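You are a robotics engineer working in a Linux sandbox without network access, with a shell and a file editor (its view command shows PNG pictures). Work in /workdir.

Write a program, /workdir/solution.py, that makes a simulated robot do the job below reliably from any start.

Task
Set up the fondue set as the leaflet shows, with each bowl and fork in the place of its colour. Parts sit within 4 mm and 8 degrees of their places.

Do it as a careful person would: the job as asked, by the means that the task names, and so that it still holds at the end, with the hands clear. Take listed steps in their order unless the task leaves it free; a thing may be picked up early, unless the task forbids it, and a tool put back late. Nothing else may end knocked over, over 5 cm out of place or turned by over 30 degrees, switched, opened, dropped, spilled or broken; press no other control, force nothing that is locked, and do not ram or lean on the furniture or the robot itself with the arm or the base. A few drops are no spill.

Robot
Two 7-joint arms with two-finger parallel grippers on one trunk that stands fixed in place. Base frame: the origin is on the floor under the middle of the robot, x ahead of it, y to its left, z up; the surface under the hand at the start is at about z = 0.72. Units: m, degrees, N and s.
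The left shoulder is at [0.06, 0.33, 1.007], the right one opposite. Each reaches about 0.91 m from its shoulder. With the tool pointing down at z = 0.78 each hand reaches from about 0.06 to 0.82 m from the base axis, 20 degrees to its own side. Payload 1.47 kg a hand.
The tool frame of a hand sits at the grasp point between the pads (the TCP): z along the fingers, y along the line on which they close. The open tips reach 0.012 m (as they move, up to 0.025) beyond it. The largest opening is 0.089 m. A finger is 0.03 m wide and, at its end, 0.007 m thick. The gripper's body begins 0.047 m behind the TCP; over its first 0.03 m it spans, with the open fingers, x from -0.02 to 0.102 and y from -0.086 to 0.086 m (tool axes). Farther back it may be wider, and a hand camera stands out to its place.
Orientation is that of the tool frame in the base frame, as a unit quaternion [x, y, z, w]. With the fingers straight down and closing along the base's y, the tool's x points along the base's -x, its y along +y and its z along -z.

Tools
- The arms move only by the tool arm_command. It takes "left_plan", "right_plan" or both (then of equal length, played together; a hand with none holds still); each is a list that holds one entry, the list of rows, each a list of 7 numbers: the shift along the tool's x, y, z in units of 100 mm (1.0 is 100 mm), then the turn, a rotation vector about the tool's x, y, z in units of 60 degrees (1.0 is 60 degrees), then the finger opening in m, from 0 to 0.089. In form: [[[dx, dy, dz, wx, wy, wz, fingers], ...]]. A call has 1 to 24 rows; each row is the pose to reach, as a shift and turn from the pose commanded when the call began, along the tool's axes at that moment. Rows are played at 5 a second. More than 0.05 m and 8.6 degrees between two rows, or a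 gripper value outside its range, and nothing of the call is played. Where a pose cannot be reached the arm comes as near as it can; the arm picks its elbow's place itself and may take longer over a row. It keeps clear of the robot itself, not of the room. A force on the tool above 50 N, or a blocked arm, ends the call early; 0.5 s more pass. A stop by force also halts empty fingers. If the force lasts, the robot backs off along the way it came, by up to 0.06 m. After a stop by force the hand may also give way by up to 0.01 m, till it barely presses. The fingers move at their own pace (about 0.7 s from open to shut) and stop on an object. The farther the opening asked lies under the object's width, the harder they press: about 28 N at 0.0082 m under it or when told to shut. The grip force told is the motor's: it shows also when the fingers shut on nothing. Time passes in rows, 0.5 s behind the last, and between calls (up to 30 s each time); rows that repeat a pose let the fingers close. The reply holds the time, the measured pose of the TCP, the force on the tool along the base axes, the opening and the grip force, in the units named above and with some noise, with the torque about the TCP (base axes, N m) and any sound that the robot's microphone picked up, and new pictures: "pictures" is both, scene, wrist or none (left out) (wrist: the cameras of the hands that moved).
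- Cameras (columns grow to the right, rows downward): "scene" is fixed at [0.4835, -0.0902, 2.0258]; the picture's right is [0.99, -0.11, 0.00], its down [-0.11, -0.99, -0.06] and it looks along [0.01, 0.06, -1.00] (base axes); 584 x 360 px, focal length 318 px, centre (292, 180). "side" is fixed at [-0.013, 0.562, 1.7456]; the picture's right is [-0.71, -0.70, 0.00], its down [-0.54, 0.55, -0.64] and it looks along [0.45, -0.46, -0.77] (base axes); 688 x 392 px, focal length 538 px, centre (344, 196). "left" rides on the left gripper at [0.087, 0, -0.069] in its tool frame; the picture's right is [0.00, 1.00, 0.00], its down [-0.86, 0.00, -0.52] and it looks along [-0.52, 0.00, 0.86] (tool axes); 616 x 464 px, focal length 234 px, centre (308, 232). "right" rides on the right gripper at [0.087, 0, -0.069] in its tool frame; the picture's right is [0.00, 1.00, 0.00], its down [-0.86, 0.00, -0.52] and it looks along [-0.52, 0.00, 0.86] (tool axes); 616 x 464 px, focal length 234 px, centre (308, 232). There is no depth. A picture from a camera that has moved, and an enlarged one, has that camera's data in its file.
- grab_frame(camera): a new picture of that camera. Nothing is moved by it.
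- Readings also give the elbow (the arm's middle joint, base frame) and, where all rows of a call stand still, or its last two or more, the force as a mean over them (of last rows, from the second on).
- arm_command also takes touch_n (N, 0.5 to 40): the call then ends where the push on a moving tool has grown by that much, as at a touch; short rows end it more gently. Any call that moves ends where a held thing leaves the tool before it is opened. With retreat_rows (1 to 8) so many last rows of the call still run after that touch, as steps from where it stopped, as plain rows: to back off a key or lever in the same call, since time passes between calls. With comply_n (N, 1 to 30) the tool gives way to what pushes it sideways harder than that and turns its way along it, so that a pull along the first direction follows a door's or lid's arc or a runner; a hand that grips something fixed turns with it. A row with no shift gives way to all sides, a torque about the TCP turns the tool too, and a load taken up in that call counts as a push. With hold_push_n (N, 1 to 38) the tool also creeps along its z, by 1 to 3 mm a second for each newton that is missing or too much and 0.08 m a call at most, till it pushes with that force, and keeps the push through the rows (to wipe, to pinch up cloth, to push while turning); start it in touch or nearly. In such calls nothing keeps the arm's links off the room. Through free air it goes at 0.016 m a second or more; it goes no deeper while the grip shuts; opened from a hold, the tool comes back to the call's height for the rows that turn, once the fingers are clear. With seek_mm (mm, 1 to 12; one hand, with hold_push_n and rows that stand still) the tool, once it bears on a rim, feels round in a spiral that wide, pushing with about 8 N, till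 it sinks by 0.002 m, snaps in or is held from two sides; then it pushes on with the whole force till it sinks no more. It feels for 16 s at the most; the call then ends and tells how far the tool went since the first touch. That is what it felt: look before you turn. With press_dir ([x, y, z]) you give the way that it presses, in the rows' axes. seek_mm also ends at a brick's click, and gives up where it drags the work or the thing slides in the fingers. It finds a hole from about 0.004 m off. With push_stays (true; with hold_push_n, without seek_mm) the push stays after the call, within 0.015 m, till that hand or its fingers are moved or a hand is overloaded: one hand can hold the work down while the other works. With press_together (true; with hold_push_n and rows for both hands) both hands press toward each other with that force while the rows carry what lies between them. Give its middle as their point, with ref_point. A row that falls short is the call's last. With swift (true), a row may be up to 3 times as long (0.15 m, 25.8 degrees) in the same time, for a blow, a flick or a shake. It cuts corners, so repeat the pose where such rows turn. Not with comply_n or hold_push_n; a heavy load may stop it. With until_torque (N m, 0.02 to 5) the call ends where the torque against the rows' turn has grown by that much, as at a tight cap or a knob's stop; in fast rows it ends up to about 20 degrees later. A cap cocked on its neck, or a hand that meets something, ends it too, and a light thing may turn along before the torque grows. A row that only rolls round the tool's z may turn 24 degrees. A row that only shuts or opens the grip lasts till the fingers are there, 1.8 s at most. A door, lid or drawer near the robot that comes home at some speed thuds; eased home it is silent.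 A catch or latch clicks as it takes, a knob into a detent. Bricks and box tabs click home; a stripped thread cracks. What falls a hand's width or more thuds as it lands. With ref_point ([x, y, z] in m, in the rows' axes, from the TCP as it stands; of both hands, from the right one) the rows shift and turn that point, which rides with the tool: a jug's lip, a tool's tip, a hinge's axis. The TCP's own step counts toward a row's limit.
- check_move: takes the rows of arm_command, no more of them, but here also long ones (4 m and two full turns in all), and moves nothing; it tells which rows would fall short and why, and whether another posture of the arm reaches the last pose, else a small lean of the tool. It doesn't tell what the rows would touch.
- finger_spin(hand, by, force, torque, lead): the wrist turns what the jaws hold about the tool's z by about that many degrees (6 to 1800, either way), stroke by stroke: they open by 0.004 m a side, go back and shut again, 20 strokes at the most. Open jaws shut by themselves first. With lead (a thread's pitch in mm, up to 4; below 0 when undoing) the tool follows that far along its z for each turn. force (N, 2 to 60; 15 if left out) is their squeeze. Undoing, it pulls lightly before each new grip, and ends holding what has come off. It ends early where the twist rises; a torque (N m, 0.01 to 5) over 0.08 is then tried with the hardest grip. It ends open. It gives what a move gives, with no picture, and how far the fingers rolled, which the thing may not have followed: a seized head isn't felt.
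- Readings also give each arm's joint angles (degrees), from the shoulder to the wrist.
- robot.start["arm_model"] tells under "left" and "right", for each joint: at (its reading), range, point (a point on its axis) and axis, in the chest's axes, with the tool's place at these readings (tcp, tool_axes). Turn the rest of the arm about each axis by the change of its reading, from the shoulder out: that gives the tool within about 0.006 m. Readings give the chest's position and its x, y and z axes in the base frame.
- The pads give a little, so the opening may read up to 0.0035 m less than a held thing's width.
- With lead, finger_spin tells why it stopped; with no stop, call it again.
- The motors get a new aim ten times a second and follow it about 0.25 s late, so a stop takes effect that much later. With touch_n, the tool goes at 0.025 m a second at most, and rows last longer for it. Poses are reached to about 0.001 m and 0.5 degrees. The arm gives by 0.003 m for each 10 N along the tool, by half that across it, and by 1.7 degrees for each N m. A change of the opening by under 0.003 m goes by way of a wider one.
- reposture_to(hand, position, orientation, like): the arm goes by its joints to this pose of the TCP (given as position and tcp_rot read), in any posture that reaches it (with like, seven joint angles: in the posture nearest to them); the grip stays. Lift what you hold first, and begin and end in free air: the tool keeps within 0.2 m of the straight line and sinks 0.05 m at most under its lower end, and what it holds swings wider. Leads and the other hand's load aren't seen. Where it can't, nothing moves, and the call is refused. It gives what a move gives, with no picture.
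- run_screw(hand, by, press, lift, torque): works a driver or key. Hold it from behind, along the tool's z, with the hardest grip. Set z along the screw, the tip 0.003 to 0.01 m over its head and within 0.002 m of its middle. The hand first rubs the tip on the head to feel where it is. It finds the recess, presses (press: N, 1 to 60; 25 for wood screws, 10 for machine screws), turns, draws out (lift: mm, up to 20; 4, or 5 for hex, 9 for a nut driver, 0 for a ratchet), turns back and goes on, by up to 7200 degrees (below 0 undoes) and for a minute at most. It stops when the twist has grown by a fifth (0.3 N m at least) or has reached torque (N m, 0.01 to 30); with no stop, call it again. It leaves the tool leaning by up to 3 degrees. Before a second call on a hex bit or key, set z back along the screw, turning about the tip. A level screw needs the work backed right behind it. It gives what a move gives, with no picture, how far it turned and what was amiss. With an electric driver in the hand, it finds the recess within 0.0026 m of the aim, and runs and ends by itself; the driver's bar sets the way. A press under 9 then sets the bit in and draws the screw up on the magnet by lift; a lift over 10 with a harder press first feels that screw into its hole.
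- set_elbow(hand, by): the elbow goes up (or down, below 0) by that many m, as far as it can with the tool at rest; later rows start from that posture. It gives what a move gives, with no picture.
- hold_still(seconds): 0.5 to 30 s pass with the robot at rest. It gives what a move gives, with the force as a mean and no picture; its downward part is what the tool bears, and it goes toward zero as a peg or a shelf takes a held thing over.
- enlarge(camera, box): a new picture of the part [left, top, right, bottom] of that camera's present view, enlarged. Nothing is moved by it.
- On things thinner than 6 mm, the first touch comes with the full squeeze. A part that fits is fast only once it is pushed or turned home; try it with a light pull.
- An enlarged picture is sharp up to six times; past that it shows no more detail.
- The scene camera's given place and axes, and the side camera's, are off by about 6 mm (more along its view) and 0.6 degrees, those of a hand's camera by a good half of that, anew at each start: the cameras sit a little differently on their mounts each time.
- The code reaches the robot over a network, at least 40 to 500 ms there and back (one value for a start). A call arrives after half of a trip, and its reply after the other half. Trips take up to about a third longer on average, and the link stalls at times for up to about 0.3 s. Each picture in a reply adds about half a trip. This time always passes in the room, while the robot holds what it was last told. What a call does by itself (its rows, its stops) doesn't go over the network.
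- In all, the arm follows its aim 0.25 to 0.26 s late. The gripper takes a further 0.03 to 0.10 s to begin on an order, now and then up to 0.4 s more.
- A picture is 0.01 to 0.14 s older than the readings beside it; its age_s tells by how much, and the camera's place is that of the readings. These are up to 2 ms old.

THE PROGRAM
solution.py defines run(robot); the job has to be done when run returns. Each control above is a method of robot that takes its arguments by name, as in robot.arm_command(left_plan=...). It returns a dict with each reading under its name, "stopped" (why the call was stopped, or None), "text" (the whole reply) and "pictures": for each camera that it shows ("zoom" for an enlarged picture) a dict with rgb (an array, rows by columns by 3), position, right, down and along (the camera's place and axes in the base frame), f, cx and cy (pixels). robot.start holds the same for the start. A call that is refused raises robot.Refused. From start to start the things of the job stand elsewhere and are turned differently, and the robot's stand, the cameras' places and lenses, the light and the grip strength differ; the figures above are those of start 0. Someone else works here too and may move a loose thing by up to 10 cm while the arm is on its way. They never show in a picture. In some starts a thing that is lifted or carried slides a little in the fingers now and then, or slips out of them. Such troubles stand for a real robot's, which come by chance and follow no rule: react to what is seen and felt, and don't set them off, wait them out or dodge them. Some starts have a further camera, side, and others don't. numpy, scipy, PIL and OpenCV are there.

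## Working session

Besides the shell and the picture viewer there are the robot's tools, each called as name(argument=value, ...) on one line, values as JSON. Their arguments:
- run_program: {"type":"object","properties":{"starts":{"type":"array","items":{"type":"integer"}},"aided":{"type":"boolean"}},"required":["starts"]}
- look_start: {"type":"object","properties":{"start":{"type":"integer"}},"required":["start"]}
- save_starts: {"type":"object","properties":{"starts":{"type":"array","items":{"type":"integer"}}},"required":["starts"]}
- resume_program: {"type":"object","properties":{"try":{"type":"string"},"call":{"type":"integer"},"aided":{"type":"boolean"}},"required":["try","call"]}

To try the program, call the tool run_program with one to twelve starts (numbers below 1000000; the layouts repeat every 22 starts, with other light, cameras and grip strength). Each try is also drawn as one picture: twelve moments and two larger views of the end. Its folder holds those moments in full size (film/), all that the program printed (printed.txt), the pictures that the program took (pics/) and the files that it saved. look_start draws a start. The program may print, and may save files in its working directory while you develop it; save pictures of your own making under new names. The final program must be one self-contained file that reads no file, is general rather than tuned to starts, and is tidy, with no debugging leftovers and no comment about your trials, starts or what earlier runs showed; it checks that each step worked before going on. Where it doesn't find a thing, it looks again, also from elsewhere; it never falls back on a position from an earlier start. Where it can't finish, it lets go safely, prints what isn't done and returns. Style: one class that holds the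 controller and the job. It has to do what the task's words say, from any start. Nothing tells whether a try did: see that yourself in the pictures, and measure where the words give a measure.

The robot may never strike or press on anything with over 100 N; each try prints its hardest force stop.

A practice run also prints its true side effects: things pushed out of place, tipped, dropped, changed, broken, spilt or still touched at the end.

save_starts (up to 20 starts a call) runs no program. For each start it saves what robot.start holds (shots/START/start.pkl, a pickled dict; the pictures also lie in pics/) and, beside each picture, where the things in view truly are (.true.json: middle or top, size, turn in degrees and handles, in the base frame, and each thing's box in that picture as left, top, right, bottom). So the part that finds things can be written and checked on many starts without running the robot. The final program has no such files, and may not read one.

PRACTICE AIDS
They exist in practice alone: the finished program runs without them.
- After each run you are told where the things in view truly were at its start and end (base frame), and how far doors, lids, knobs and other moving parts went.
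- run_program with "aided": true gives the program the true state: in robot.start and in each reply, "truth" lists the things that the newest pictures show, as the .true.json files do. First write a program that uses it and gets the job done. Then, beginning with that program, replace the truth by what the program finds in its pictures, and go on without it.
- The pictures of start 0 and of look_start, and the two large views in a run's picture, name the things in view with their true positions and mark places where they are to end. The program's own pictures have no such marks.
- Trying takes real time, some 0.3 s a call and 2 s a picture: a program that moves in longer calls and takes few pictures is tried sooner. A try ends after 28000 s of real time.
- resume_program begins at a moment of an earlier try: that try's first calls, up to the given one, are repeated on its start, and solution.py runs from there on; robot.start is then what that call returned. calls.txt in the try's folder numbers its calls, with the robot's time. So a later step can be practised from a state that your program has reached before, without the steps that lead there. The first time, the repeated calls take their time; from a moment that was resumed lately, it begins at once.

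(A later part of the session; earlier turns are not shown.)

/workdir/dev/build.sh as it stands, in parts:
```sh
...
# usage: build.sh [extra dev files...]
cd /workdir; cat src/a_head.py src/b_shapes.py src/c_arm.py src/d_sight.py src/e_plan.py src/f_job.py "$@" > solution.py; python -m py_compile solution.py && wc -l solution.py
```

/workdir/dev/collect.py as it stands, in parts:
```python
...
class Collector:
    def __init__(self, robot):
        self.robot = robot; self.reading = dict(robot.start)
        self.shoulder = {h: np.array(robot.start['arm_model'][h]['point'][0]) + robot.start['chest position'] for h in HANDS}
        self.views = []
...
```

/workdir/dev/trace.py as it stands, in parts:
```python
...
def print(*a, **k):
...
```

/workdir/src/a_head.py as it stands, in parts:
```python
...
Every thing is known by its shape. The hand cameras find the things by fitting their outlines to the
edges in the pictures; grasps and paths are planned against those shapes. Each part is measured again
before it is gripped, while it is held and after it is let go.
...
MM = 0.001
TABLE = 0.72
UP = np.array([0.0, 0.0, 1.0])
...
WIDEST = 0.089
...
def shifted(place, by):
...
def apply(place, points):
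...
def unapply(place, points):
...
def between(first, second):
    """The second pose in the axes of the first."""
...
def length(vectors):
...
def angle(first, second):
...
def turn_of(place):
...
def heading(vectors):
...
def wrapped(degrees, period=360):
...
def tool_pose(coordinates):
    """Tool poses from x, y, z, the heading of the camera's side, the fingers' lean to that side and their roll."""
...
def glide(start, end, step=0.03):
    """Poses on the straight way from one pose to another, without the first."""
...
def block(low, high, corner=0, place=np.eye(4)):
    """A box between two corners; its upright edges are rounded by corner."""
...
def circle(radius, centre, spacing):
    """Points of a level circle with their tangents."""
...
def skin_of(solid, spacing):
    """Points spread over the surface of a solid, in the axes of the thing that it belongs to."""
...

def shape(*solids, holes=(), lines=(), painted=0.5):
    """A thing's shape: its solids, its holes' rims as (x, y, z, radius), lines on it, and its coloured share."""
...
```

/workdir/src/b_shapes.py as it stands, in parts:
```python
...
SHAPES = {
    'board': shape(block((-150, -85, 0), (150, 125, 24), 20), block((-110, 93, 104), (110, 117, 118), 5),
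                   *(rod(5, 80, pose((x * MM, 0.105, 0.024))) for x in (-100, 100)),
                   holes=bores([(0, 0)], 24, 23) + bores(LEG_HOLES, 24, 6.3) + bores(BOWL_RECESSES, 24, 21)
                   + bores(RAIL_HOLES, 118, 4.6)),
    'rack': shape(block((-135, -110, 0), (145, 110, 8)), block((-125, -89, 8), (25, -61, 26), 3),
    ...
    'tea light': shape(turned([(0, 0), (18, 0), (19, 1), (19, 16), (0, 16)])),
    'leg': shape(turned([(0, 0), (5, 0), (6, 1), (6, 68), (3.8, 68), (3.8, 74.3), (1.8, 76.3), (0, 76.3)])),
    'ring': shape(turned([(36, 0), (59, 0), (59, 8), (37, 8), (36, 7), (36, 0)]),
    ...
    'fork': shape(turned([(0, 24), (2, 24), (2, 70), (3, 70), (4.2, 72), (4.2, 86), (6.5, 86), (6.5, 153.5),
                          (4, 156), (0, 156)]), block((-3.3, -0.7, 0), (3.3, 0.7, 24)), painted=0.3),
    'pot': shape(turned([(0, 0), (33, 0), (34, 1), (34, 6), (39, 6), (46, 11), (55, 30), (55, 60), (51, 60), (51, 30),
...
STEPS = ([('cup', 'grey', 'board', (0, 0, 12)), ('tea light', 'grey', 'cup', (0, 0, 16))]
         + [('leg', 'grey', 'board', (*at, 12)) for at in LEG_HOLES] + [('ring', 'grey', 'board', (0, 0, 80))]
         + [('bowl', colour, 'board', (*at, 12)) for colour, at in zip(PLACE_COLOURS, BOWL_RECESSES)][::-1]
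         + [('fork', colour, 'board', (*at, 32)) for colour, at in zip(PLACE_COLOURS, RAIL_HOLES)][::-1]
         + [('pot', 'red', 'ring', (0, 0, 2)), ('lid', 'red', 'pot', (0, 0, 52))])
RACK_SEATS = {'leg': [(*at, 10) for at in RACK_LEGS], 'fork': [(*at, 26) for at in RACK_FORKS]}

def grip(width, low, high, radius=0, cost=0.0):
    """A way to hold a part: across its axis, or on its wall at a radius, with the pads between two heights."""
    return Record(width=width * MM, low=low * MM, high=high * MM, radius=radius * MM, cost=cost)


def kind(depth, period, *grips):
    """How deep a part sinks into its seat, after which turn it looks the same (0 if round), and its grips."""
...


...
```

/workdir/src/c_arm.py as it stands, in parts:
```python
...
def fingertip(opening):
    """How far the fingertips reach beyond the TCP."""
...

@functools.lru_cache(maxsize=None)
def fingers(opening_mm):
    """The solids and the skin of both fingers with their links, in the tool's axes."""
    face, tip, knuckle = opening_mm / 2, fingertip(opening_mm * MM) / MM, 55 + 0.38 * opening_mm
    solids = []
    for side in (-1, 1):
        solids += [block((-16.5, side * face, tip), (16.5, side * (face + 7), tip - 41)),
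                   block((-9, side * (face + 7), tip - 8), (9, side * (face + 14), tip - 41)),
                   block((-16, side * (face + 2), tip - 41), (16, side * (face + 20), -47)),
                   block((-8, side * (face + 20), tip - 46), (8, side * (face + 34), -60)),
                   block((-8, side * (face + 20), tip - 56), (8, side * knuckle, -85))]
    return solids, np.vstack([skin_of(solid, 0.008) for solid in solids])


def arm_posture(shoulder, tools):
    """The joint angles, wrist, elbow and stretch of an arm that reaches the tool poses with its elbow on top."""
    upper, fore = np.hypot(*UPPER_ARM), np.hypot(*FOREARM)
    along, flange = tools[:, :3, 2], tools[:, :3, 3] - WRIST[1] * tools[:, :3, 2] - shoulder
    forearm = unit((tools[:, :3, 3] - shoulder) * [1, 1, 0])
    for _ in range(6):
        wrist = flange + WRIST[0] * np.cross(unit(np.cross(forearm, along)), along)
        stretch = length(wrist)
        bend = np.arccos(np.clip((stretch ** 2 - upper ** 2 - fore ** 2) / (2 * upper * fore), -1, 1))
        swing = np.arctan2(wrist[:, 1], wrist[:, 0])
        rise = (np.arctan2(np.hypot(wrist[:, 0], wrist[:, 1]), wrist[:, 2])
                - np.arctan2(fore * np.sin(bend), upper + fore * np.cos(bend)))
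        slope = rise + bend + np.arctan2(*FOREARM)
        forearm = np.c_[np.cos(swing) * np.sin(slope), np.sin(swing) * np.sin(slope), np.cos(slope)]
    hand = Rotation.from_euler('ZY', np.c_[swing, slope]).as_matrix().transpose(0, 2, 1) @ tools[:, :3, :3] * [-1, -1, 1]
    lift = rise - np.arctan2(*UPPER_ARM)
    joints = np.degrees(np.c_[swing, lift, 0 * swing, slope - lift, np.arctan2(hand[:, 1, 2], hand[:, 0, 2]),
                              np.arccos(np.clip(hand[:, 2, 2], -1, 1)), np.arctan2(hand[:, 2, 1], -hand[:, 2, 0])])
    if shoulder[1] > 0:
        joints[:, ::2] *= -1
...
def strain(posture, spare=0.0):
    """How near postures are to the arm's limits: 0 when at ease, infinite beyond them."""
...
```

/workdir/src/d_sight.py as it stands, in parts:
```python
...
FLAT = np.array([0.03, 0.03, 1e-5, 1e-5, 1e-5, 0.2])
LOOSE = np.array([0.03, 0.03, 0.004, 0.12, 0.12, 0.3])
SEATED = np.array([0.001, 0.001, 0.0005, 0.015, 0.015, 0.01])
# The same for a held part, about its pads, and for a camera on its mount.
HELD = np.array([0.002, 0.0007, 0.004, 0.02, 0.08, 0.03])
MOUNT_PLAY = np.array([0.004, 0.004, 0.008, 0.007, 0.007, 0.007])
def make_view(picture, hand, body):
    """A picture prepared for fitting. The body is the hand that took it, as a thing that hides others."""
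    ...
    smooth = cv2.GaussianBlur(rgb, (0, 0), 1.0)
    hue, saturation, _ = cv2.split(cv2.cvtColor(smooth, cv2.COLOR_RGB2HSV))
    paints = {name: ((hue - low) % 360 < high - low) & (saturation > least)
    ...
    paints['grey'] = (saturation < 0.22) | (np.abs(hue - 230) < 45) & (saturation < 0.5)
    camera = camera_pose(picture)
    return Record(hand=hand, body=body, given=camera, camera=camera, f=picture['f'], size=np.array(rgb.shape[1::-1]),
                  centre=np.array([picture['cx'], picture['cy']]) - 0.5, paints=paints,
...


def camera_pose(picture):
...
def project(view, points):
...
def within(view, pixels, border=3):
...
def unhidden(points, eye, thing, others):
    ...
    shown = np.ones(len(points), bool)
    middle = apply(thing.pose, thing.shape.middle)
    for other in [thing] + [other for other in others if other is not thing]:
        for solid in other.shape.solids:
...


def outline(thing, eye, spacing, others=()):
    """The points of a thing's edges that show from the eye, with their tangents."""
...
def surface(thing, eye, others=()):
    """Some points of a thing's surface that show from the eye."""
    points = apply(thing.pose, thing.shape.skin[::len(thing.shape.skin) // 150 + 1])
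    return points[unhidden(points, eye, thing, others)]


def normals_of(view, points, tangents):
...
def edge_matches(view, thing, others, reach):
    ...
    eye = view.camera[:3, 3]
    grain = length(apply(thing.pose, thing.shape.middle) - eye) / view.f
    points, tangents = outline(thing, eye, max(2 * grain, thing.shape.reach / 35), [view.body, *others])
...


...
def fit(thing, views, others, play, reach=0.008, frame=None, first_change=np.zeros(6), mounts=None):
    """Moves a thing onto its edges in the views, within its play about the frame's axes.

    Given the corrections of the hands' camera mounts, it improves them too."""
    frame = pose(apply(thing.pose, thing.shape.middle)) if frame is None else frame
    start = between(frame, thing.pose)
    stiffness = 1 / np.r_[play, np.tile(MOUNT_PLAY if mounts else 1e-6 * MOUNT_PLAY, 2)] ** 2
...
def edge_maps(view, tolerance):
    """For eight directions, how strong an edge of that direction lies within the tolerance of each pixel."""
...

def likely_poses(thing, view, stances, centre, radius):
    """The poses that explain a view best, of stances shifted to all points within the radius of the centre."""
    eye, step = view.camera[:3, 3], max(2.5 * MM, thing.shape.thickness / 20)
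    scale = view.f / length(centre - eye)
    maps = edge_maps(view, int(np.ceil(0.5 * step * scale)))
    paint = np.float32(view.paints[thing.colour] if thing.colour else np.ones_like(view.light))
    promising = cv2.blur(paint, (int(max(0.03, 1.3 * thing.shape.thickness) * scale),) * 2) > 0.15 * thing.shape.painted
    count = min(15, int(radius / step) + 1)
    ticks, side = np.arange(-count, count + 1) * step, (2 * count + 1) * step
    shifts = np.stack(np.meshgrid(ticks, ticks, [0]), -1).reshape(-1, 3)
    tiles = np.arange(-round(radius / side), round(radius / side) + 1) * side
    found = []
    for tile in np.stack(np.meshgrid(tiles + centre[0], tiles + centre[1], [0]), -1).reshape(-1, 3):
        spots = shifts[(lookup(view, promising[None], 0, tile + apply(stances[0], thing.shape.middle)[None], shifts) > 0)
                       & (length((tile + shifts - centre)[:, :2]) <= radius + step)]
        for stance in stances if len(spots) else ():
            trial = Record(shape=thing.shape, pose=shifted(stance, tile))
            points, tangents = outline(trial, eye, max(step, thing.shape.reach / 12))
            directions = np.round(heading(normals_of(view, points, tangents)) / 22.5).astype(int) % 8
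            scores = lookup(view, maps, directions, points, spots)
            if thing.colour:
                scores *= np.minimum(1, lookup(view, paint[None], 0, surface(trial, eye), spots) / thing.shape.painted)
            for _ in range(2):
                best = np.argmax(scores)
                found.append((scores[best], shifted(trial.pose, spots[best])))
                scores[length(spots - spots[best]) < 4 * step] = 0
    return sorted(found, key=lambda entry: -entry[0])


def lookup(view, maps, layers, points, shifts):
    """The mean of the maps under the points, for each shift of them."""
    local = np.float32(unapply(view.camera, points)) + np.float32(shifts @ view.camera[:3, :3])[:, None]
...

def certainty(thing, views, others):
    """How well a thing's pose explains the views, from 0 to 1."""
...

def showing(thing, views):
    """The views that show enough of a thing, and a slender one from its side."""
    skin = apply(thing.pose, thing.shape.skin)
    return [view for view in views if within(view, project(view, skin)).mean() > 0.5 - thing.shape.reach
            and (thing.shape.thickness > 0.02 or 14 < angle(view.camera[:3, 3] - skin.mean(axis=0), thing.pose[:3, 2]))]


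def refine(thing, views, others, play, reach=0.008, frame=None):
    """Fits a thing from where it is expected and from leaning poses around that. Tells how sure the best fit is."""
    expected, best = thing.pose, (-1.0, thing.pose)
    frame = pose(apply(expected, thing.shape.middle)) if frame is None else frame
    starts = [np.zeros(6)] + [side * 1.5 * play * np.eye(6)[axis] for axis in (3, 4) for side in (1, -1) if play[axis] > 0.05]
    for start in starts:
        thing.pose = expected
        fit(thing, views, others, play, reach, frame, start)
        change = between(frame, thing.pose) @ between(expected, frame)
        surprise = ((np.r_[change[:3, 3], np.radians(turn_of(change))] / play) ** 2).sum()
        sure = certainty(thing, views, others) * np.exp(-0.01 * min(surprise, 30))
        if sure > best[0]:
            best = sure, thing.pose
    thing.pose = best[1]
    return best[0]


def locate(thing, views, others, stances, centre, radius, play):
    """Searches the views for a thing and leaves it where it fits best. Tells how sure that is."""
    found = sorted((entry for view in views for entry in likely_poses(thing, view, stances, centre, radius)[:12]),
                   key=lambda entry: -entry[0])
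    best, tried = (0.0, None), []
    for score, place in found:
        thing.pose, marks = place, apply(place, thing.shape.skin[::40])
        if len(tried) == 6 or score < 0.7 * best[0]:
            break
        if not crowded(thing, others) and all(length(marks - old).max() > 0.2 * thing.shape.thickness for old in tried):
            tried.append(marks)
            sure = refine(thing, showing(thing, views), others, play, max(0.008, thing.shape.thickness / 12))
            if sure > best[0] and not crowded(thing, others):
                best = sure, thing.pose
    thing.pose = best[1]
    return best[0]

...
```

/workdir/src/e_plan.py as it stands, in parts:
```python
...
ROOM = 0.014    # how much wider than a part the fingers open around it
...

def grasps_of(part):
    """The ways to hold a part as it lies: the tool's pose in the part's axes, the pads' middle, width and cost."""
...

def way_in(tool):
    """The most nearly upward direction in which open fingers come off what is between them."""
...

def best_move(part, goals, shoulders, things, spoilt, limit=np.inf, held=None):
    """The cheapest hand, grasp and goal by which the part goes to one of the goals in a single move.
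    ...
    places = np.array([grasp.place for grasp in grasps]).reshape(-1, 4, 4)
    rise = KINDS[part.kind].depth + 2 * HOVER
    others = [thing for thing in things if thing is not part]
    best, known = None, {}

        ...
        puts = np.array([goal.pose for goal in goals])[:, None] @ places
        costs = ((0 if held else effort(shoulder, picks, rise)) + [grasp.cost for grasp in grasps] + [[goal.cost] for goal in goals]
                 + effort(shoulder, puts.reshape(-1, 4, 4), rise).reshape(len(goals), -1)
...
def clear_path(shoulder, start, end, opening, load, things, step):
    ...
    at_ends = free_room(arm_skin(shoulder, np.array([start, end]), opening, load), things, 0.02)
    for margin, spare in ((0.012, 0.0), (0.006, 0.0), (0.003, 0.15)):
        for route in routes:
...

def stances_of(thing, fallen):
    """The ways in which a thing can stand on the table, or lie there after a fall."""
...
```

```bash
cd /workdir && cp -r src /tmp/src_v1 && python - <<'EOF'
p='src/a_head.py'; s=open(p).read()
a=s.index("def shape(*solids")
s=s[:a]+'''def shape(*solids, holes=(), lines=(), painted=0.5, bare=-1):
    """A thing's shape: its solids, its holes' rims as (x, y, z, radius) and the lines drawn on it.

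    Above the height bare, at least the painted share of what shows has the thing's colour."""
    skin = np.vstack([skin_of(solid, min(0.012, max(0.005, solid.reach / 8))) for solid in solids])
    middle, coat = (skin.min(axis=0) + skin.max(axis=0)) / 2, skin[skin[:, 2] > bare * MM]
    thickness = np.median(np.ptp(skin, axis=0))
    return Record(solids=solids, holes=np.reshape(holes, (-1, 4)) * MM, lines=np.reshape(lines, (-1, 2, 3)) * MM,
                  painted=painted, coat=coat[::len(coat) // 150 + 1], skin=skin, middle=middle,
                  reach=length(skin - middle).max(), thickness=thickness, slender=thickness < 0.02)


def placed(thing, place):
    """A copy of a thing at another pose."""
    return Record(**{**vars(thing), 'pose': place})


def middle_of(thing):
    return apply(thing.pose, thing.shape.middle)


def skin_at(thing):
    return apply(thing.pose, thing.shape.skin)
'''
open(p,'w').write(s)

p='src/b_shapes.py'; s=open(p).read()
s=s.replace("block((-3.3, -0.7, 0), (3.3, 0.7, 24)), painted=0.3)","block((-3.3, -0.7, 0), (3.3, 0.7, 24)), bare=90)")
s=s.replace("(1.8, 76.3), (0, 76.3)])),","(1.8, 76.3), (0, 76.3)]),\n                 painted=0.3),")
s=s.replace("[('leg', 'grey', 'board'","[('leg', 'black', 'board'")
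a=s.index("def kind(")
s=s[:a]+'''def kind(depth, period, cover, *grips):
    """A kind of part: how deep it sinks into its seat, after which turn it looks the same (0 if it is round),
    which later part covers it, and its grips."""
    return Record(depth=depth * MM, period=period, cover=cover, grips=grips)


KINDS = {
    'cup': kind(12, 0, 'tea light', grip(45, 13.5, 24)),
    'tea light': kind(8, 0, 'ring', grip(38, 8.5, 16)),
    'leg': kind(12, 0, 'ring', grip(12, 40, 68)),
    'ring': kind(8, 120, 'pot', grip(25, -1, 8, 46.5)),
    'bowl': kind(12, 0, None, grip(55.5, 23, 42), grip(9, 28, 42, 22.3, cost=1.5)),
    'fork': kind(86, 180, None, grip(13, 120, 154)),
    'pot': kind(6, 360, 'lid', grip(6, 36, 60, 51.7)),
    'lid': kind(8, 0, None, grip(26, 23, 39)),
}
'''
open(p,'w').write(s)

p='src/d_sight.py'; s=open(p).read()
s=s.replace('''SEATED = np.array([0.001, 0.001, 0.0005, 0.015, 0.015, 0.01])
''','''SEATED = np.array([0.002, 0.002, 0.004, 0.004, 0.004, 0.01])
FALLEN = np.array([0.03, 0.03, 0.03, 0.25, 0.25, 0.25])
''')
s=s.replace("HELD = np.array([0.002, 0.0007, 0.004, 0.02, 0.08, 0.03])","HELD = np.array([0.003, 0.0007, 0.006, 0.02, 0.1, 0.03])")
s=s.replace('''    hue, saturation, _ = cv2.split(''','''    hue, saturation, value = cv2.split(''')
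s=s.replace('''    camera = camera_pose(picture)
    return Record(hand=hand''','''    paints['black'] = value < 0.45 * np.percentile(value[::4, ::4], 90)
    camera = camera_pose(picture)
    return Record(hand=hand''')
s=s.replace('''    middle = apply(thing.pose, thing.shape.middle)
    for other in [thing] + [other for other in others if other is not thing]:''','''    middle = middle_of(thing)
    for other in [thing, *others]:''')
s=s.replace('''    """Some points of a thing's surface that show from the eye."""
    points = apply(thing.pose, thing.shape.skin[::len(thing.shape.skin) // 150 + 1])''','''    """Some points of a thing's coloured surface that show from the eye."""
    points = apply(thing.pose, thing.shape.coat)''')
s=s.replace("length(apply(thing.pose, thing.shape.middle) - eye)","length(middle_of(thing) - eye)")
s=s.replace("frame = pose(apply(thing.pose, thing.shape.middle)) if frame is None else frame\n    start","frame = pose(middle_of(thing)) if frame is None else frame\n    start")
a=s.index("def likely_poses("); b=s.index("def lookup(")
s=s[:a]+'''def likely_poses(thing, view, stances, centre, radius):
    """The poses that explain a view best, of stances shifted to all points within the radius of the centre."""
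    eye, step = view.camera[:3, 3], max(2.5 * MM, thing.shape.thickness / 20)
    scale = view.f / length(centre - eye)
    maps = edge_maps(view, int(np.ceil(0.5 * step * scale)))
    paint = np.float32(view.paints[thing.colour] if thing.colour else np.ones_like(view.light))
    promising = cv2.blur(paint, (int(max(0.03, 1.3 * thing.shape.thickness) * scale),) * 2) > 0.15 * thing.shape.painted
    count = min(15, int(radius / step) + 1)
    ticks, side = np.arange(-count, count + 1) * step, (2 * count + 1) * step
    shifts = np.stack(np.meshgrid(ticks, ticks, [0]), -1).reshape(-1, 3)
    tiles = np.arange(-round(radius / side), round(radius / side) + 1) * side
    coloured = apply(stances[0], thing.shape.coat).mean(axis=0)[None]
    found = []
    for tile in np.stack(np.meshgrid(tiles + centre[0], tiles + centre[1], [0]), -1).reshape(-1, 3):
        spots = shifts[(lookup(view, promising[None], 0, tile + coloured, shifts) > 0)
                       & (length((tile + shifts - centre)[:, :2]) <= radius + step)]
        for stance in stances if len(spots) else ():
            trial = placed(thing, shifted(stance, tile))
            points, tangents = outline(trial, eye, max(step, thing.shape.reach / 12))
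            directions = np.round(heading(normals_of(view, points, tangents)) / 22.5).astype(int) % 8
            scores = lookup(view, maps, directions, points, spots)
            if thing.colour:
                scores *= np.minimum(1, lookup(view, paint[None], 0, surface(trial, eye), spots) / thing.shape.painted)
            for _ in range(2):
                best = np.argmax(scores)
                found.append((scores[best], shifted(trial.pose, spots[best])))
                scores[length(spots - spots[best]) < 4 * step] = 0
    return sorted(found, key=lambda entry: -entry[0])


'''+s[b:]
a=s.index("def showing(")
s=s[:a]+'''def showing(thing, views):
    """The views that show enough of a thing, and a slender one from its side."""
    return [view for view in views if within(view, project(view, skin_at(thing))).mean() > 0.5 - thing.shape.reach
            and not (thing.shape.slender and angle(view.camera[:3, 3] - middle_of(thing), thing.pose[:3, 2]) < 14)]


def changes(rises=(0,), about_x=(0,), about_y=(0,)):
    """All ways to combine rises with turns (degrees) about x or about y, as shifts and rotation vectors."""
    turns = {(turn, 0) for turn in about_x} | {(0, turn) for turn in about_y}
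    return [np.r_[0, 0, rise, np.radians(turn), 0] for rise in rises for turn in sorted(turns)]


LEANING = changes(about_x=(0, -10, 10), about_y=(-10, 10))


def surest(findings):
    return max(findings, key=lambda found: found.sure)


def refine(thing, views, others, play, starts=changes(), reach=0.008, frame=None):
    """A copy of a thing fitted to the views from each of the starts, as it fits best, with how sure that is."""
    frame = pose(middle_of(thing)) if frame is None else frame
    findings = [placed(thing, thing.pose) for _ in starts]
    for found, start in zip(findings, starts):
        fit(found, views, others, play, reach, frame, start)
        change = between(frame, found.pose) @ between(thing.pose, frame)
        surprise = ((np.r_[change[:3, 3], np.radians(turn_of(change))] / play) ** 2).sum()
        found.sure = certainty(found, views, others) * np.exp(-0.01 * min(surprise, 15))
    return surest(findings)


def locate(thing, views, others, stances, centre, radius):
    """Searches the views for a thing in any of the stances. Gives copies of it where it may be."""
    likely = sorted((entry for view in views for entry in likely_poses(thing, view, stances, centre, radius)[:20]),
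                    key=lambda entry: -entry[0])
    play, starts = (LOOSE, LEANING) if thing.kind in KINDS else (FLAT * [1, 1, 300, 1, 1, 1], changes())
    findings, tried = [], []
    for score, place in likely:
        trial, marks = placed(thing, place), apply(place, thing.shape.skin[::40])
        if len(tried) == 6 or findings and score < 0.7 * surest(findings).sure:
            break
        if not crowded(trial, others) and all(length(marks - old).max() > 0.2 * thing.shape.thickness for old in tried):
            tried.append(marks)
            found = refine(trial, showing(trial, views), others, play, starts, max(0.008, thing.shape.thickness / 12))
            findings += [] if crowded(found, others) else [found]
    return findings


def crowded(thing, others):
    """Whether a part would share its room with another part, or a piece of furniture with another piece."""
    return any(length(middle_of(other) - middle_of(thing)) < 0.3 * (thing.shape.thickness + other.shape.thickness)
               for other in others if (other.kind in KINDS) == (thing.kind in KINDS))


def lookalikes(part):
    """Copies of a part turned about its axis or end for end, which pictures from afar hardly tell from it."""
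    centre = pose(part.shape.middle * UP)
    return [placed(part, part.pose @ centre @ pose(axes='zx', angles=(spin, flip)) @ np.linalg.inv(centre))
            for spin in range(0, KINDS[part.kind].period or 1, 15) for flip in (0, 180)]
'''
open(p,'w').write(s)

p='src/e_plan.py'; s=open(p).read()
a=s.index("def grasps_of("); b=s.index("def way_in(")
s=s[:a]+'''@functools.lru_cache(maxsize=None)
def grasps_of_kind(name):
    """The ways to hold a kind of part, but for the swing about its axis."""
    grasps = []
    for option, lean in itertools.product(KINDS[name].grips, range(-170, 181, 10)):
        pad = np.stack(np.meshgrid(np.linspace(-0.5, 0.5, 34) * PAD_WIDTH, 0, fingertip(option.width) - np.arange(31) * MM),
                       -1).reshape(-1, 3)
        leaned = apply(tool_pose([0, 0, 0, 0, lean, 0]), pad)
        rise = option.low - leaned[:, 2].min() if abs(lean) <= 90 else option.high - leaned[:, 2].max()
        touching = (leaned[:, 2] + rise < option.high) & (leaned[:, 2] + rise > max(option.low, 0))
        hidden = 38 < lean < 65 and SHAPES[name].slender
        grasps += [Record(place=tool_pose([-leaned[touching, 0].mean(), side * option.radius, rise, 0, lean, 0]),
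                          width=option.width, contact=pad[touching].mean(axis=0), cost=option.cost + 0.7 * hidden)
                   for side in ((1, -1) if option.radius else (0,))]
    return grasps


def grasps_of(part):
    """The ways to hold a part as it lies: the tool's pose in the part's axes, the pads' middle, width and cost."""
    grasps, up = [], part.pose[2, :3]
    swings = np.array([pose(angles=heading(up) + swing) for swing in range(0, 360, 10)])
    floor = skin_at(part)[:, 2].min() + 0.5 * MM if up[2] < 0.9 else 0
    for grasp in grasps_of_kind(part.kind):
        for place in swings @ grasp.place:
            slant, steep = up @ place[:3, 1], -up @ place[:3, 2]
            if abs(slant) < 0.4 and steep > 0.3:
                sunk = max(0, floor - apply(part.pose @ place, fingers(round(grasp.width / MM))[1])[:, 2].min())
                grasps.append(Record(**{**vars(grasp), 'place': shifted(place, up * sunk),
                                        'cost': grasp.cost + 2 * (1 - steep) + 8 * slant ** 2}))
    return grasps


'''+s[b:]
s=s.replace("    rise = KINDS[part.kind].depth + 2 * HOVER\n    others = [thing for thing in things if thing is not part]\n","    rise = 2 * HOVER + max(goals[0].depth, KINDS[part.kind].depth if part.base else 0)\n")
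s=s.replace("def best_move(part, goals, shoulders, things, spoilt","def best_move(part, goals, shoulders, others, spoilt")
s=s.replace("for margin, spare in ((0.012, 0.0), (0.006, 0.0), (0.003, 0.15)):","for margin, spare in ((0.015, 0.0), (0.007, 0.0), (0.003, 0.15)):")
a=s.index("def stances_of(")
s=s[:a]+'''def resting(thing, tilt, turn, height):
    """The pose in which a thing, tilted and turned, rests at a height with its coloured part over the origin."""
    place = pose(axes='xz', angles=(tilt, turn))
    return shifted(place, np.r_[-apply(place, thing.shape.coat)[:, :2].mean(axis=0),
                                height - apply(place, thing.shape.skin)[:, 2].min()])


def stances_of(thing):
    """The ways in which a thing can stand on the table or the tray."""
    period = KINDS[thing.kind].period if thing.kind in KINDS else 360
    height = TABLE + {'ring': 0.016}.get(thing.kind, 0.004 * (thing.kind in KINDS))
    return [resting(thing, 0, turn, height)
            for turn in np.arange(0, period or 1, np.degrees(0.14 * thing.shape.thickness / thing.shape.reach))]


def falls_of(part):
    """The ways in which a part may lie after a fall, on the table or on the board."""
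    if part.shape.slender:
        turns = [(90, turn) for turn in range(0, 360, 6)]
    else:
        turns = [(tilt, turn) for tilt in range(0, 181, 30)
                 for turn in np.linspace(0, 360, 1 + int(15 * np.sin(np.radians(tilt))), endpoint=False)]
    return [resting(part, tilt, turn, TABLE + height) for tilt, turn in turns for height in (0.003, 0.024)]


def misplacement(part, place):
    """How far (m) a part is from a pose, and by how many degrees it is tilted and spun."""
    change, period = between(place, part.pose), KINDS[part.kind].period
    on_axis = part.shape.middle * UP
    return (length(apply(change, on_axis) - on_axis), angle(change[:3, 2], UP),
            abs(wrapped(heading(change[:3, 0]), period)) if period else 0)
'''
open(p,'w').write(s)
EOF
cat > src/f_job.py <<'EOF'


# ---------------------------------------------------------------- the job

SURE = 0.42
SURVEY = {'right': [(0.42, -0.45, TABLE), (0.72, -0.45, TABLE), (0.84, -0.04, 0.80), (0.52, -0.06, TABLE)],
          'left': [(0.44, 0.24, TABLE), (0.73, 0.27, TABLE)]}
PARKING = {'right': tool_pose([0.33, -0.55, 1.12, -30, 0, 0]), 'left': tool_pose([0.33, 0.55, 1.12, 30, 0, 0])}
LINE_OF_SIGHT = np.array([-np.sin(np.radians(15)), 0, np.cos(np.radians(15))])


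class FondueSetter:
    """Drives the arms and sets up the fondue set. A step that goes wrong raises RuntimeError."""

    def __init__(self, robot):
        self.robot = robot
        self.reading = robot.start
        self.shoulders = {hand: np.add(robot.start['arm_model'][hand]['point'][0], robot.start['chest position'])
                          for hand in HANDS}
        self.lenses = {hand: robot.start['pictures'][hand] for hand in HANDS}
        self.cameras = {hand: between(self.tool(hand), camera_pose(self.lenses[hand])) for hand in HANDS}
        self.mounts = {hand: np.eye(4) for hand in HANDS}
        self.openings = dict.fromkeys(HANDS, WIDEST)
        self.active = None
        self.load = None
        self.spoilt = []
        self.vacated = []
        self.parts = [self.new_thing(*step) for step in STEPS]
        self.things = [self.new_thing(name) for name in ('board', 'rack', 'leaflet', 'tray')] + self.parts
        self.board = self.thing('board')

    @staticmethod
    def new_thing(name, colour=None, carrier=None, seat=None):
        return Record(kind=name, shape=SHAPES[name], colour=colour, carrier=carrier, seat=seat, pose=None, base=None,
                      name=f'{colour} {name}' if name in ('bowl', 'fork') else name, last_seen=None, done=False)

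    def thing(self, name):
        return next(thing for thing in self.things if thing.name == name)

    def known(self, but=None):
        return [thing for thing in self.things if thing.pose is not None and thing is not but]

    # ------------------------------------------------------------ moving

    def tool(self, hand):
        result = shifted(np.eye(4), self.reading[f'{hand}_position'])
        result[:3, :3] = Rotation.from_quat(self.reading[f'{hand}_tcp_rot']).as_matrix()
        return result

    def play(self, hand, poses, **options):
        """Takes the tool through the poses and lets it settle. Tells why it stopped early, if it did."""
        poses = [*poses, poses[-1]]
        for first in range(0, len(poses), 24):
            steps = [between(self.tool(hand), place) for place in poses[first:first + 24]]
            rows = [[*(step[:3, 3] / 0.1).tolist(), *(turn_of(step) / 60).tolist(), self.openings[hand]] for step in steps]
            self.reading = self.robot.arm_command(**{f'{hand}_plan': [rows]}, pictures='none', **options)
            if self.load:
                self.check_load()
            if self.reading['stopped']:
                return self.reading['stopped']
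        return None

    def slide(self, hand, target, step=0.02, **options):
        return self.play(hand, glide(self.tool(hand), target, step), **options)

    def set_fingers(self, hand, opening):
        self.openings[hand] = float(opening)
        self.play(hand, [self.tool(hand)] * 2)

    def has_reached(self, hand, target, distance=0.008):
        error = between(self.tool(hand), target)
        return length(error[:3, 3]) < distance and length(turn_of(error)) < 3

    def carried(self):
        """Points on what the hand holds, in the tool's axes."""
        return apply(np.linalg.inv(self.load.grasp.place), self.load.part.shape.skin) if self.load else np.zeros((0, 3))

    def obstacles(self):
        return self.known(self.load and self.load.part)

    def travel(self, hand, target):
        """Takes the tool to a pose on a way that is clear, with the other arm out of the way."""
        if self.active != hand:
            if self.active:
                self.travel(self.active, PARKING[self.active])
            self.active = hand
        opening = max(self.openings[hand], self.reading[f'{hand}_width'])
        for _ in range(3):
            path = clear_path(self.shoulders[hand], self.tool(hand), target, opening, self.carried(), self.obstacles(),
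                              0.025 if self.load else 0.038)
            if path is None:
                break
            self.play(hand, path + path[-1:])
            if self.has_reached(hand, target):
                return
            self.straighten(hand)
        self.spoilt.append(target)
        raise RuntimeError(f'the {hand} hand found no way')

    def straighten(self, hand):
        """Gives the arm its usual posture where the tool is."""
        tool = self.tool(hand)
        try:
            self.reading = self.robot.reposture_to(
                hand=hand, position=tool[:3, 3].tolist(), orientation=Rotation.from_matrix(tool[:3, :3]).as_quat().tolist(),
                like=arm_posture(self.shoulders[hand], tool[None]).joints[0].tolist())
        except self.robot.Refused:
            pass

    # ------------------------------------------------------------ looking

    def view(self, hand, *points):
        """A picture of the hand's camera, enlarged to the points."""
        lens = self.lenses[hand]
        local = unapply(self.tool(hand) @ self.cameras[hand] @ self.mounts[hand], np.vstack(points))
        pixels = local[:, :2] / np.maximum(local[:, 2:], 0.02) * lens['f'] + [lens['cx'], lens['cy']]
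        size = np.array(lens['rgb'].shape[1::-1])
        box = np.r_[np.clip(pixels.min(axis=0) - 10, 0, size - 100), np.clip(pixels.max(axis=0) + 10, 100, size)]
        picture = self.robot.enlarge(camera=hand, box=box.astype(int).tolist())['pictures']['zoom']
        body = Record(pose=camera_pose(picture) @ np.linalg.inv(self.cameras[hand]),
                      shape=Record(solids=fingers(round(self.reading[f'{hand}_width'] / MM))[0]))
        view = make_view(picture, hand, body)
        view.camera = view.given @ self.mounts[hand]
        return view

    def close_view(self, hand, part):
        return self.view(hand, skin_at(part), circle(part.shape.thickness / 2 + 0.02, middle_of(part), 0.01)[0])

    def look_at(self, spot, radius, hand=None, swing=0, lean=15):
        """A view of the surroundings of a spot, with the tool as near to the swing and lean as the arm allows."""
        spot, distance = np.array(spot), max(0.24, 1.85 * radius)
        hand = self.load.hand if self.load else hand or min(
            HANDS, key=lambda name: length(spot - self.shoulders[name]) - 0.15 * (name == self.active))
        shoulder = self.shoulders[hand]
        choices = np.array(list(itertools.product(range(-90, 91, 15), range(0, 61, 10), (1, 1.25, 1.5))), float)
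        tools = tool_pose(np.c_[np.zeros((len(choices), 3)), choices[:, 0] + heading(spot - shoulder), choices[:, 1],
                                np.zeros(len(choices))])
        tools[:, :3, 3] = spot - np.einsum('nij,nj->ni', tools[:, :3, :3],
                                           LINE_OF_SIGHT * distance * choices[:, 2:] + self.cameras[hand][:3, 3])
        costs = (strain(arm_posture(shoulder, tools)) + np.abs(choices[:, 0] - swing) / 40
                 + np.abs(choices[:, 1] - lean) / 20 + 3 * choices[:, 2])
        for index in np.argsort(costs)[:np.isfinite(costs).sum()]:
            if free_room(arm_skin(shoulder, tools[[index]], WIDEST, self.carried()), self.obstacles(), 0.03) >= 0.03:
                self.openings[hand] = 0.0 if self.load else WIDEST
                self.travel(hand, tools[index])
                return self.view(hand, *(circle(radius, spot + UP * height, 0.02)[0] for height in (0, 0.03)))
        raise RuntimeError(f'the {hand} hand cannot look there')

    def move_to(self, thing, place):
        """Notes a thing's new pose, and that of what sits in it."""
        before, thing.pose = thing.pose, place
        for part in self.known():
            if part.base is thing:
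                self.move_to(part, place @ between(before, part.pose))

    def accept(self, thing, found, least=SURE):
        """Takes over the pose at which a thing was found, if that is sure enough. Tells whether it is."""
        if found.sure >= least:
            self.move_to(thing, found.pose)
        return found.sure >= least

    def lose(self, part):
        part.last_seen, part.pose, part.base, part.done = part.pose, None, None, False

    def measure(self, part, views):
        """Corrects the pose of a part at rest by the views, and notes in which seat it is."""
        others = self.known(part)
        if part.base and part.shape.slender:
            found = refine(part, views, others, SEATED, changes(rises=(0, 0.011)), 0.005)
        else:
            found = refine(part, views, others, LOOSE, LEANING)
        if not self.accept(part, found):
            self.lose(part)
            raise RuntimeError(f'the {part.name} is not where it was')
        self.note_seat(part)

    def note_seat(self, part):
        """Notes whether a part sits in a seat, and whether that is its place."""
        part.base, part.done = None, False
        for base, seat in self.seats_for(part):
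            place = self.seat_pose(base, seat)
            distance, tilt, spin = misplacement(part, place)
            if distance < 0.0035 and tilt < 4:
                part.base, part.done = base, (base.name, seat) == (part.carrier, part.seat) and spin < 5
                self.move_to(part, pose(np.r_[middle_of(part)[:2] if part.shape.slender else part.pose[:2, 3], place[2, 3]],
                                        'z', heading(part.pose[:3, 0])))

    def seats_for(self, part):
        """The free seats that a part of this kind fits, as the carrier and the place in it."""
        seats = [(self.thing(other.carrier), other.seat) for other in self.parts if other.kind == part.kind]
        seats += [(self.thing('rack'), seat) for seat in RACK_SEATS.get(part.kind, ())]
        return [(base, seat) for base, seat in seats if base.pose is not None and (base.done or base.kind not in KINDS)
                and not any(length(other.pose[:3, 3] - self.seat_pose(base, seat)[:3, 3]) < 0.008
                            for other in self.known(part) if other.kind == part.kind)]

    def seat_pose(self, base, seat, spin=0):
        along = heading(base.pose[:3, 1]) if base.kind == 'rack' else heading(self.board.pose[:3, 0])
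        return pose(apply(base.pose, np.array(seat) * MM), 'z', along + spin)

    def in_seats(self, part, views, seats):
        """Copies of a part fitted to the views in each of the seats."""
        trials = [placed(part, self.seat_pose(base, seat)) for base, seat in seats]
        return [refine(trial, showing(trial, views), self.known(part), SEATED, reach=0.004) for trial in trials]

    def spot_standing(self, thing, views, centre, radius):
        """Searches the views for a thing as it stands when it is laid out. Tells whether they show it."""
        if thing.kind in RACK_SEATS:
            findings = self.in_seats(thing, views, [seat for seat in self.seats_for(thing) if seat[0].kind == 'rack'])
        else:
            findings = locate(thing, views, self.known(thing), stances_of(thing), np.array(centre), radius)
        if not findings or not self.accept(thing, surest(findings)):
            return False
        if thing.kind in KINDS:
            self.note_seat(thing)
        return True

    def spot_anyhow(self, part, view, centre, radius):
        """Searches a view for a part in any pose, and makes sure of it from two sides. Tells whether it is found."""
        others = self.known(part)
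        findings = (self.in_seats(part, [view], self.seats_for(part))
                    + locate(part, [view], others, falls_of(part), np.array(centre), radius))
        doubted = []
        for found in sorted(findings, key=lambda found: -found.sure):
            middle = middle_of(found)
            if found.sure < 0.25 or len(doubted) == 3:
                break
            if any(length(middle - earlier) < 0.02 for earlier in doubted):
                continue
            views = [self.look_at(middle, part.shape.reach + 0.04, swing=swing, lean=35) for swing in (-55, 55)]
            ray = (view.camera[:3, 3] - middle) / (view.camera[2, 3] - middle[2])
            trials = [placed(part, shifted(found.pose, rise * ray)) for rise in (0, -0.02, 0.02, 0.045, 0.08)]
            found = surest(refine(trial, views + [view], others, FALLEN, reach=0.012) for trial in trials)
            found = refine(found, views + [view], others, FALLEN, changes(about_x=(0, -20, 20), about_y=(-20, 20)))
            found = surest(refine(trial, views, others, LOOSE, reach=0.004) for trial in lookalikes(found))
            if not crowded(found, others) and self.accept(part, found):
                self.note_seat(part)
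                return True
            doubted.append(middle)
        return False

    def find(self, thing):
        """Looks for a thing around where it was last seen, then all over the table, each from several sides."""
        spots = [(spot, 0.25, swing) for swing in (45, -45) for hand in HANDS for spot in SURVEY[hand]]
        last = thing.last_seen if thing.pose is None else thing.pose
        if last is not None:
            near = np.r_[apply(last, thing.shape.middle)[:2], TABLE + 0.02]
            spots.sort(key=lambda entry: length(entry[0] - near))
            spots = [(near, 0.13 + thing.shape.reach, swing) for swing in (0, 70, -70)] + spots
        for spot, radius, swing in spots:
            try:
                view = self.look_at(spot, radius, swing=swing)
                if (self.spot_anyhow(thing, view, spot, radius) if thing.kind in KINDS
                        else self.spot_standing(thing, [view], spot, radius)):
                    return
            except RuntimeError as setback:
                print(f'Setback: {setback}.')
        raise RuntimeError(f'the {thing.name} is not to be seen')

    def check_furniture(self, thing):
        """Measures the board or the rack anew from two sides, and searches for it if it is gone. Gives the views."""
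        for _ in range(2):
            views = [self.look_at(middle_of(thing), 0.19, swing=swing, lean=35) for swing in (-40, 40)]
            if self.accept(thing, refine(thing, views, self.known(thing), FLAT, reach=0.012), 0.55):
                break
            self.find(thing)
        return views

    def survey(self):
        """Looks the table over, calibrates the hand cameras on the board and finds all things."""
        views = [self.look_at(spot, 0.25, hand) for hand in HANDS for spot in SURVEY[hand]]
        board, rack = self.board, self.thing('rack')
        if not self.spot_standing(board, views[3:5], (0.57, -0.05, TABLE), 0.3):
            self.find(board)
        close = [self.look_at(middle_of(board) - 0.03 * UP, 0.18, hand, swing, lean)
                 for hand in HANDS[::-1] for swing, lean in ((-75, 15), (0, 40), (75, 15))]
        board.pose[2, 3] = TABLE
        for reach, used in ((0.015, close), (0.006, views + close), (0.003, views + close)):
            fit(board, used, [], FLAT, reach, mounts=self.mounts)
            for view in views + close:
                view.camera = view.given @ self.mounts[view.hand]
        if certainty(board, close, []) < 0.6:
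            raise RuntimeError('the cameras could not be calibrated on the board')
        if not self.spot_standing(rack, views, (0.6, -0.1, TABLE), 0.65):
            self.find(rack)
        views += [self.look_at(apply(rack.pose, np.array([0.05, 0, 0.06])), 0.19, swing=swing, lean=45)
                  for swing in (-30, 30)]
        missing = [thing for thing in sorted(self.things, key=lambda thing: -thing.shape.reach)
                   if thing.pose is None and not self.spot_standing(thing, views, (0.6, -0.1, TABLE), 0.65)]
        for thing in missing:
            self.find(thing)

    # ------------------------------------------------------------ choosing moves

    def goals_in(self, part, base, seat, spins):
        return [Record(base=base, seat=seat, spin=spin, depth=KINDS[part.kind].depth,
                       pose=self.seat_pose(base, seat, spin)) for spin in spins]

    def stops_for(self, part):
        """Places where a part can wait to be gripped anew, in groups that serve the next move alike."""
        period, others = KINDS[part.kind].period, self.known(part)
        for base, seat in self.seats_for(part):
            for spin in range(0, period or 1, 30):
                yield self.goals_in(part, base, seat, range(spin, spin + 360, period or 10))
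        spots = self.vacated + [apply(self.thing(name).pose, np.array(spot) * MM) for name, spot in FLAT_SPOTS]
        spots.sort(key=lambda spot: length(spot - (0.5, 0, TABLE)))
        stances = [(0, turn) for turn in range(0, period or 1, 30) if not part.shape.slender]
        stances += [(90, turn) for turn in range(0, 360, 30) if part.pose[2, 2] < 0.5]
        for tilt, turn in stances:
            places = [shifted(resting(part, tilt, turn, 0), spot) for spot in spots]
            free = [place for place in places
                    if free_room(apply(place, part.shape.skin) + 0.012 * UP, others, 0.011) >= 0.011]
            for place in free[:3]:
                yield [Record(base=None, depth=0.0, pose=place @ pose(angles=spin))
                       for spin in range(0, 360, 360 if period == 360 else 10)]

    def plan(self, part, straight=True):
        """The next move for a part: into its place, or to a stop on the way from which that is easier."""
        hands = [self.load.hand] if self.load else sorted(HANDS, key=lambda hand: hand != self.active)
        shoulders, others = {hand: self.shoulders[hand] for hand in hands}, self.known(part)
        held = self.load and self.load.grasp
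        finals = self.goals_in(part, self.thing(part.carrier), part.seat, range(0, 360, KINDS[part.kind].period or 10))
        move = best_move(part, finals, shoulders, others, self.spoilt, held=held) if straight else None
        limit, makeshifts = move.cost if move else np.inf, []
        for stops in self.stops_for(part):
            if limit < 4:
                break
            first = best_move(part, stops, shoulders, others, self.spoilt, limit - 2.5, held)
            if first:
                parked = Record(**{**vars(part), 'pose': first.goal.pose, 'base': first.goal.base})
                second = best_move(parked, finals, self.shoulders, others, self.spoilt, limit - 2 - first.cost)
                makeshifts.append(first)
                if second:
                    move, limit = first, 2 + first.cost + second.cost
        if not move and not makeshifts:
            raise RuntimeError(f'no hand can bring the {part.name} to its place')
        return move or min(makeshifts, key=lambda first: first.cost - 10 * first.goal.pose[2, 2])

    # ------------------------------------------------------------ handling

    def above(self, part, grasp):
        """The tool's pose on its way to a grasp, with the fingertips well over the part."""
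        tool = part.pose @ grasp.place
        tips = apply(tool, fingers(round(grasp.width / MM))[1])[:, 2].min()
        return shifted(tool, (skin_at(part)[:, 2].max() - tips + 0.03) * way_in(tool))

    def approach(self, part):
        """Brings an open hand over a part and measures it from there, till the chosen grasp holds good."""
        for _ in range(4):
            move, base, expected = self.plan(part), part.base, skin_at(part)
            self.openings[move.hand] = move.grasp.width + ROOM
            self.travel(move.hand, self.above(part, move.grasp))
            try:
                self.measure(part, [self.close_view(move.hand, part)])
            except RuntimeError:
                if base and base.kind not in KINDS:
                    self.check_furniture(base)
                raise
            if length(skin_at(part) - expected).max() < 0.012 and np.isfinite(crowding(
                    self.shoulders[move.hand], part.pose @ move.grasp.place, self.openings[move.hand], self.known())):
                return move
        raise RuntimeError(f'the {part.name} cannot be measured')

    def pick(self, part, hand, grasp):
        """Grips a part from above it and lifts it."""
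        target = part.pose @ grasp.place
        self.slide(hand, shifted(self.above(part, grasp), -0.02 * way_in(target)))
        self.slide(hand, target, 0.01, touch_n=4)
        if self.has_reached(hand, target, 0.0035):
            self.set_fingers(hand, 0)
        if abs(self.reading[f'{hand}_width'] - grasp.width) > 0.0045:
            self.spoilt.append(target)
            self.set_fingers(hand, grasp.width + ROOM)
            self.slide(hand, self.above(part, grasp))
            raise RuntimeError(f'the grip on the {part.name} missed')
        grasp.place = grasp.place @ pose(between(target, self.tool(hand))[:3, 3] * [1, 0, 1])
        if not part.base and not part.shape.slender and skin_at(part)[:, 2].min() < TABLE + 0.002 and part.pose[2, 2] > 0.999:
            self.vacated.append(np.r_[part.pose[:2, 3], TABLE])
        rise = HOVER + (KINDS[part.kind].depth if part.base else 0.02)
        self.load = Record(part=part, hand=hand, grasp=grasp, width=self.reading[f'{hand}_width'])
        part.base, part.done = None, False
        if self.slide(hand, shifted(self.tool(hand), rise * UP), 0.01, touch_n=20):
            self.spoilt.append(target)
            self.slide(hand, target, 0.005, touch_n=4)
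            self.let_go()
            raise RuntimeError(f'the {part.name} does not come free')

    def check_load(self):
        """Follows the held part with the tool, and notices when the fingers have lost it."""
        load = self.load
        load.part.pose = self.tool(load.hand) @ np.linalg.inv(load.grasp.place)
        if self.reading[f'{load.hand}_width'] < 0.4 * load.width:
            self.load = None
            self.lose(load.part)
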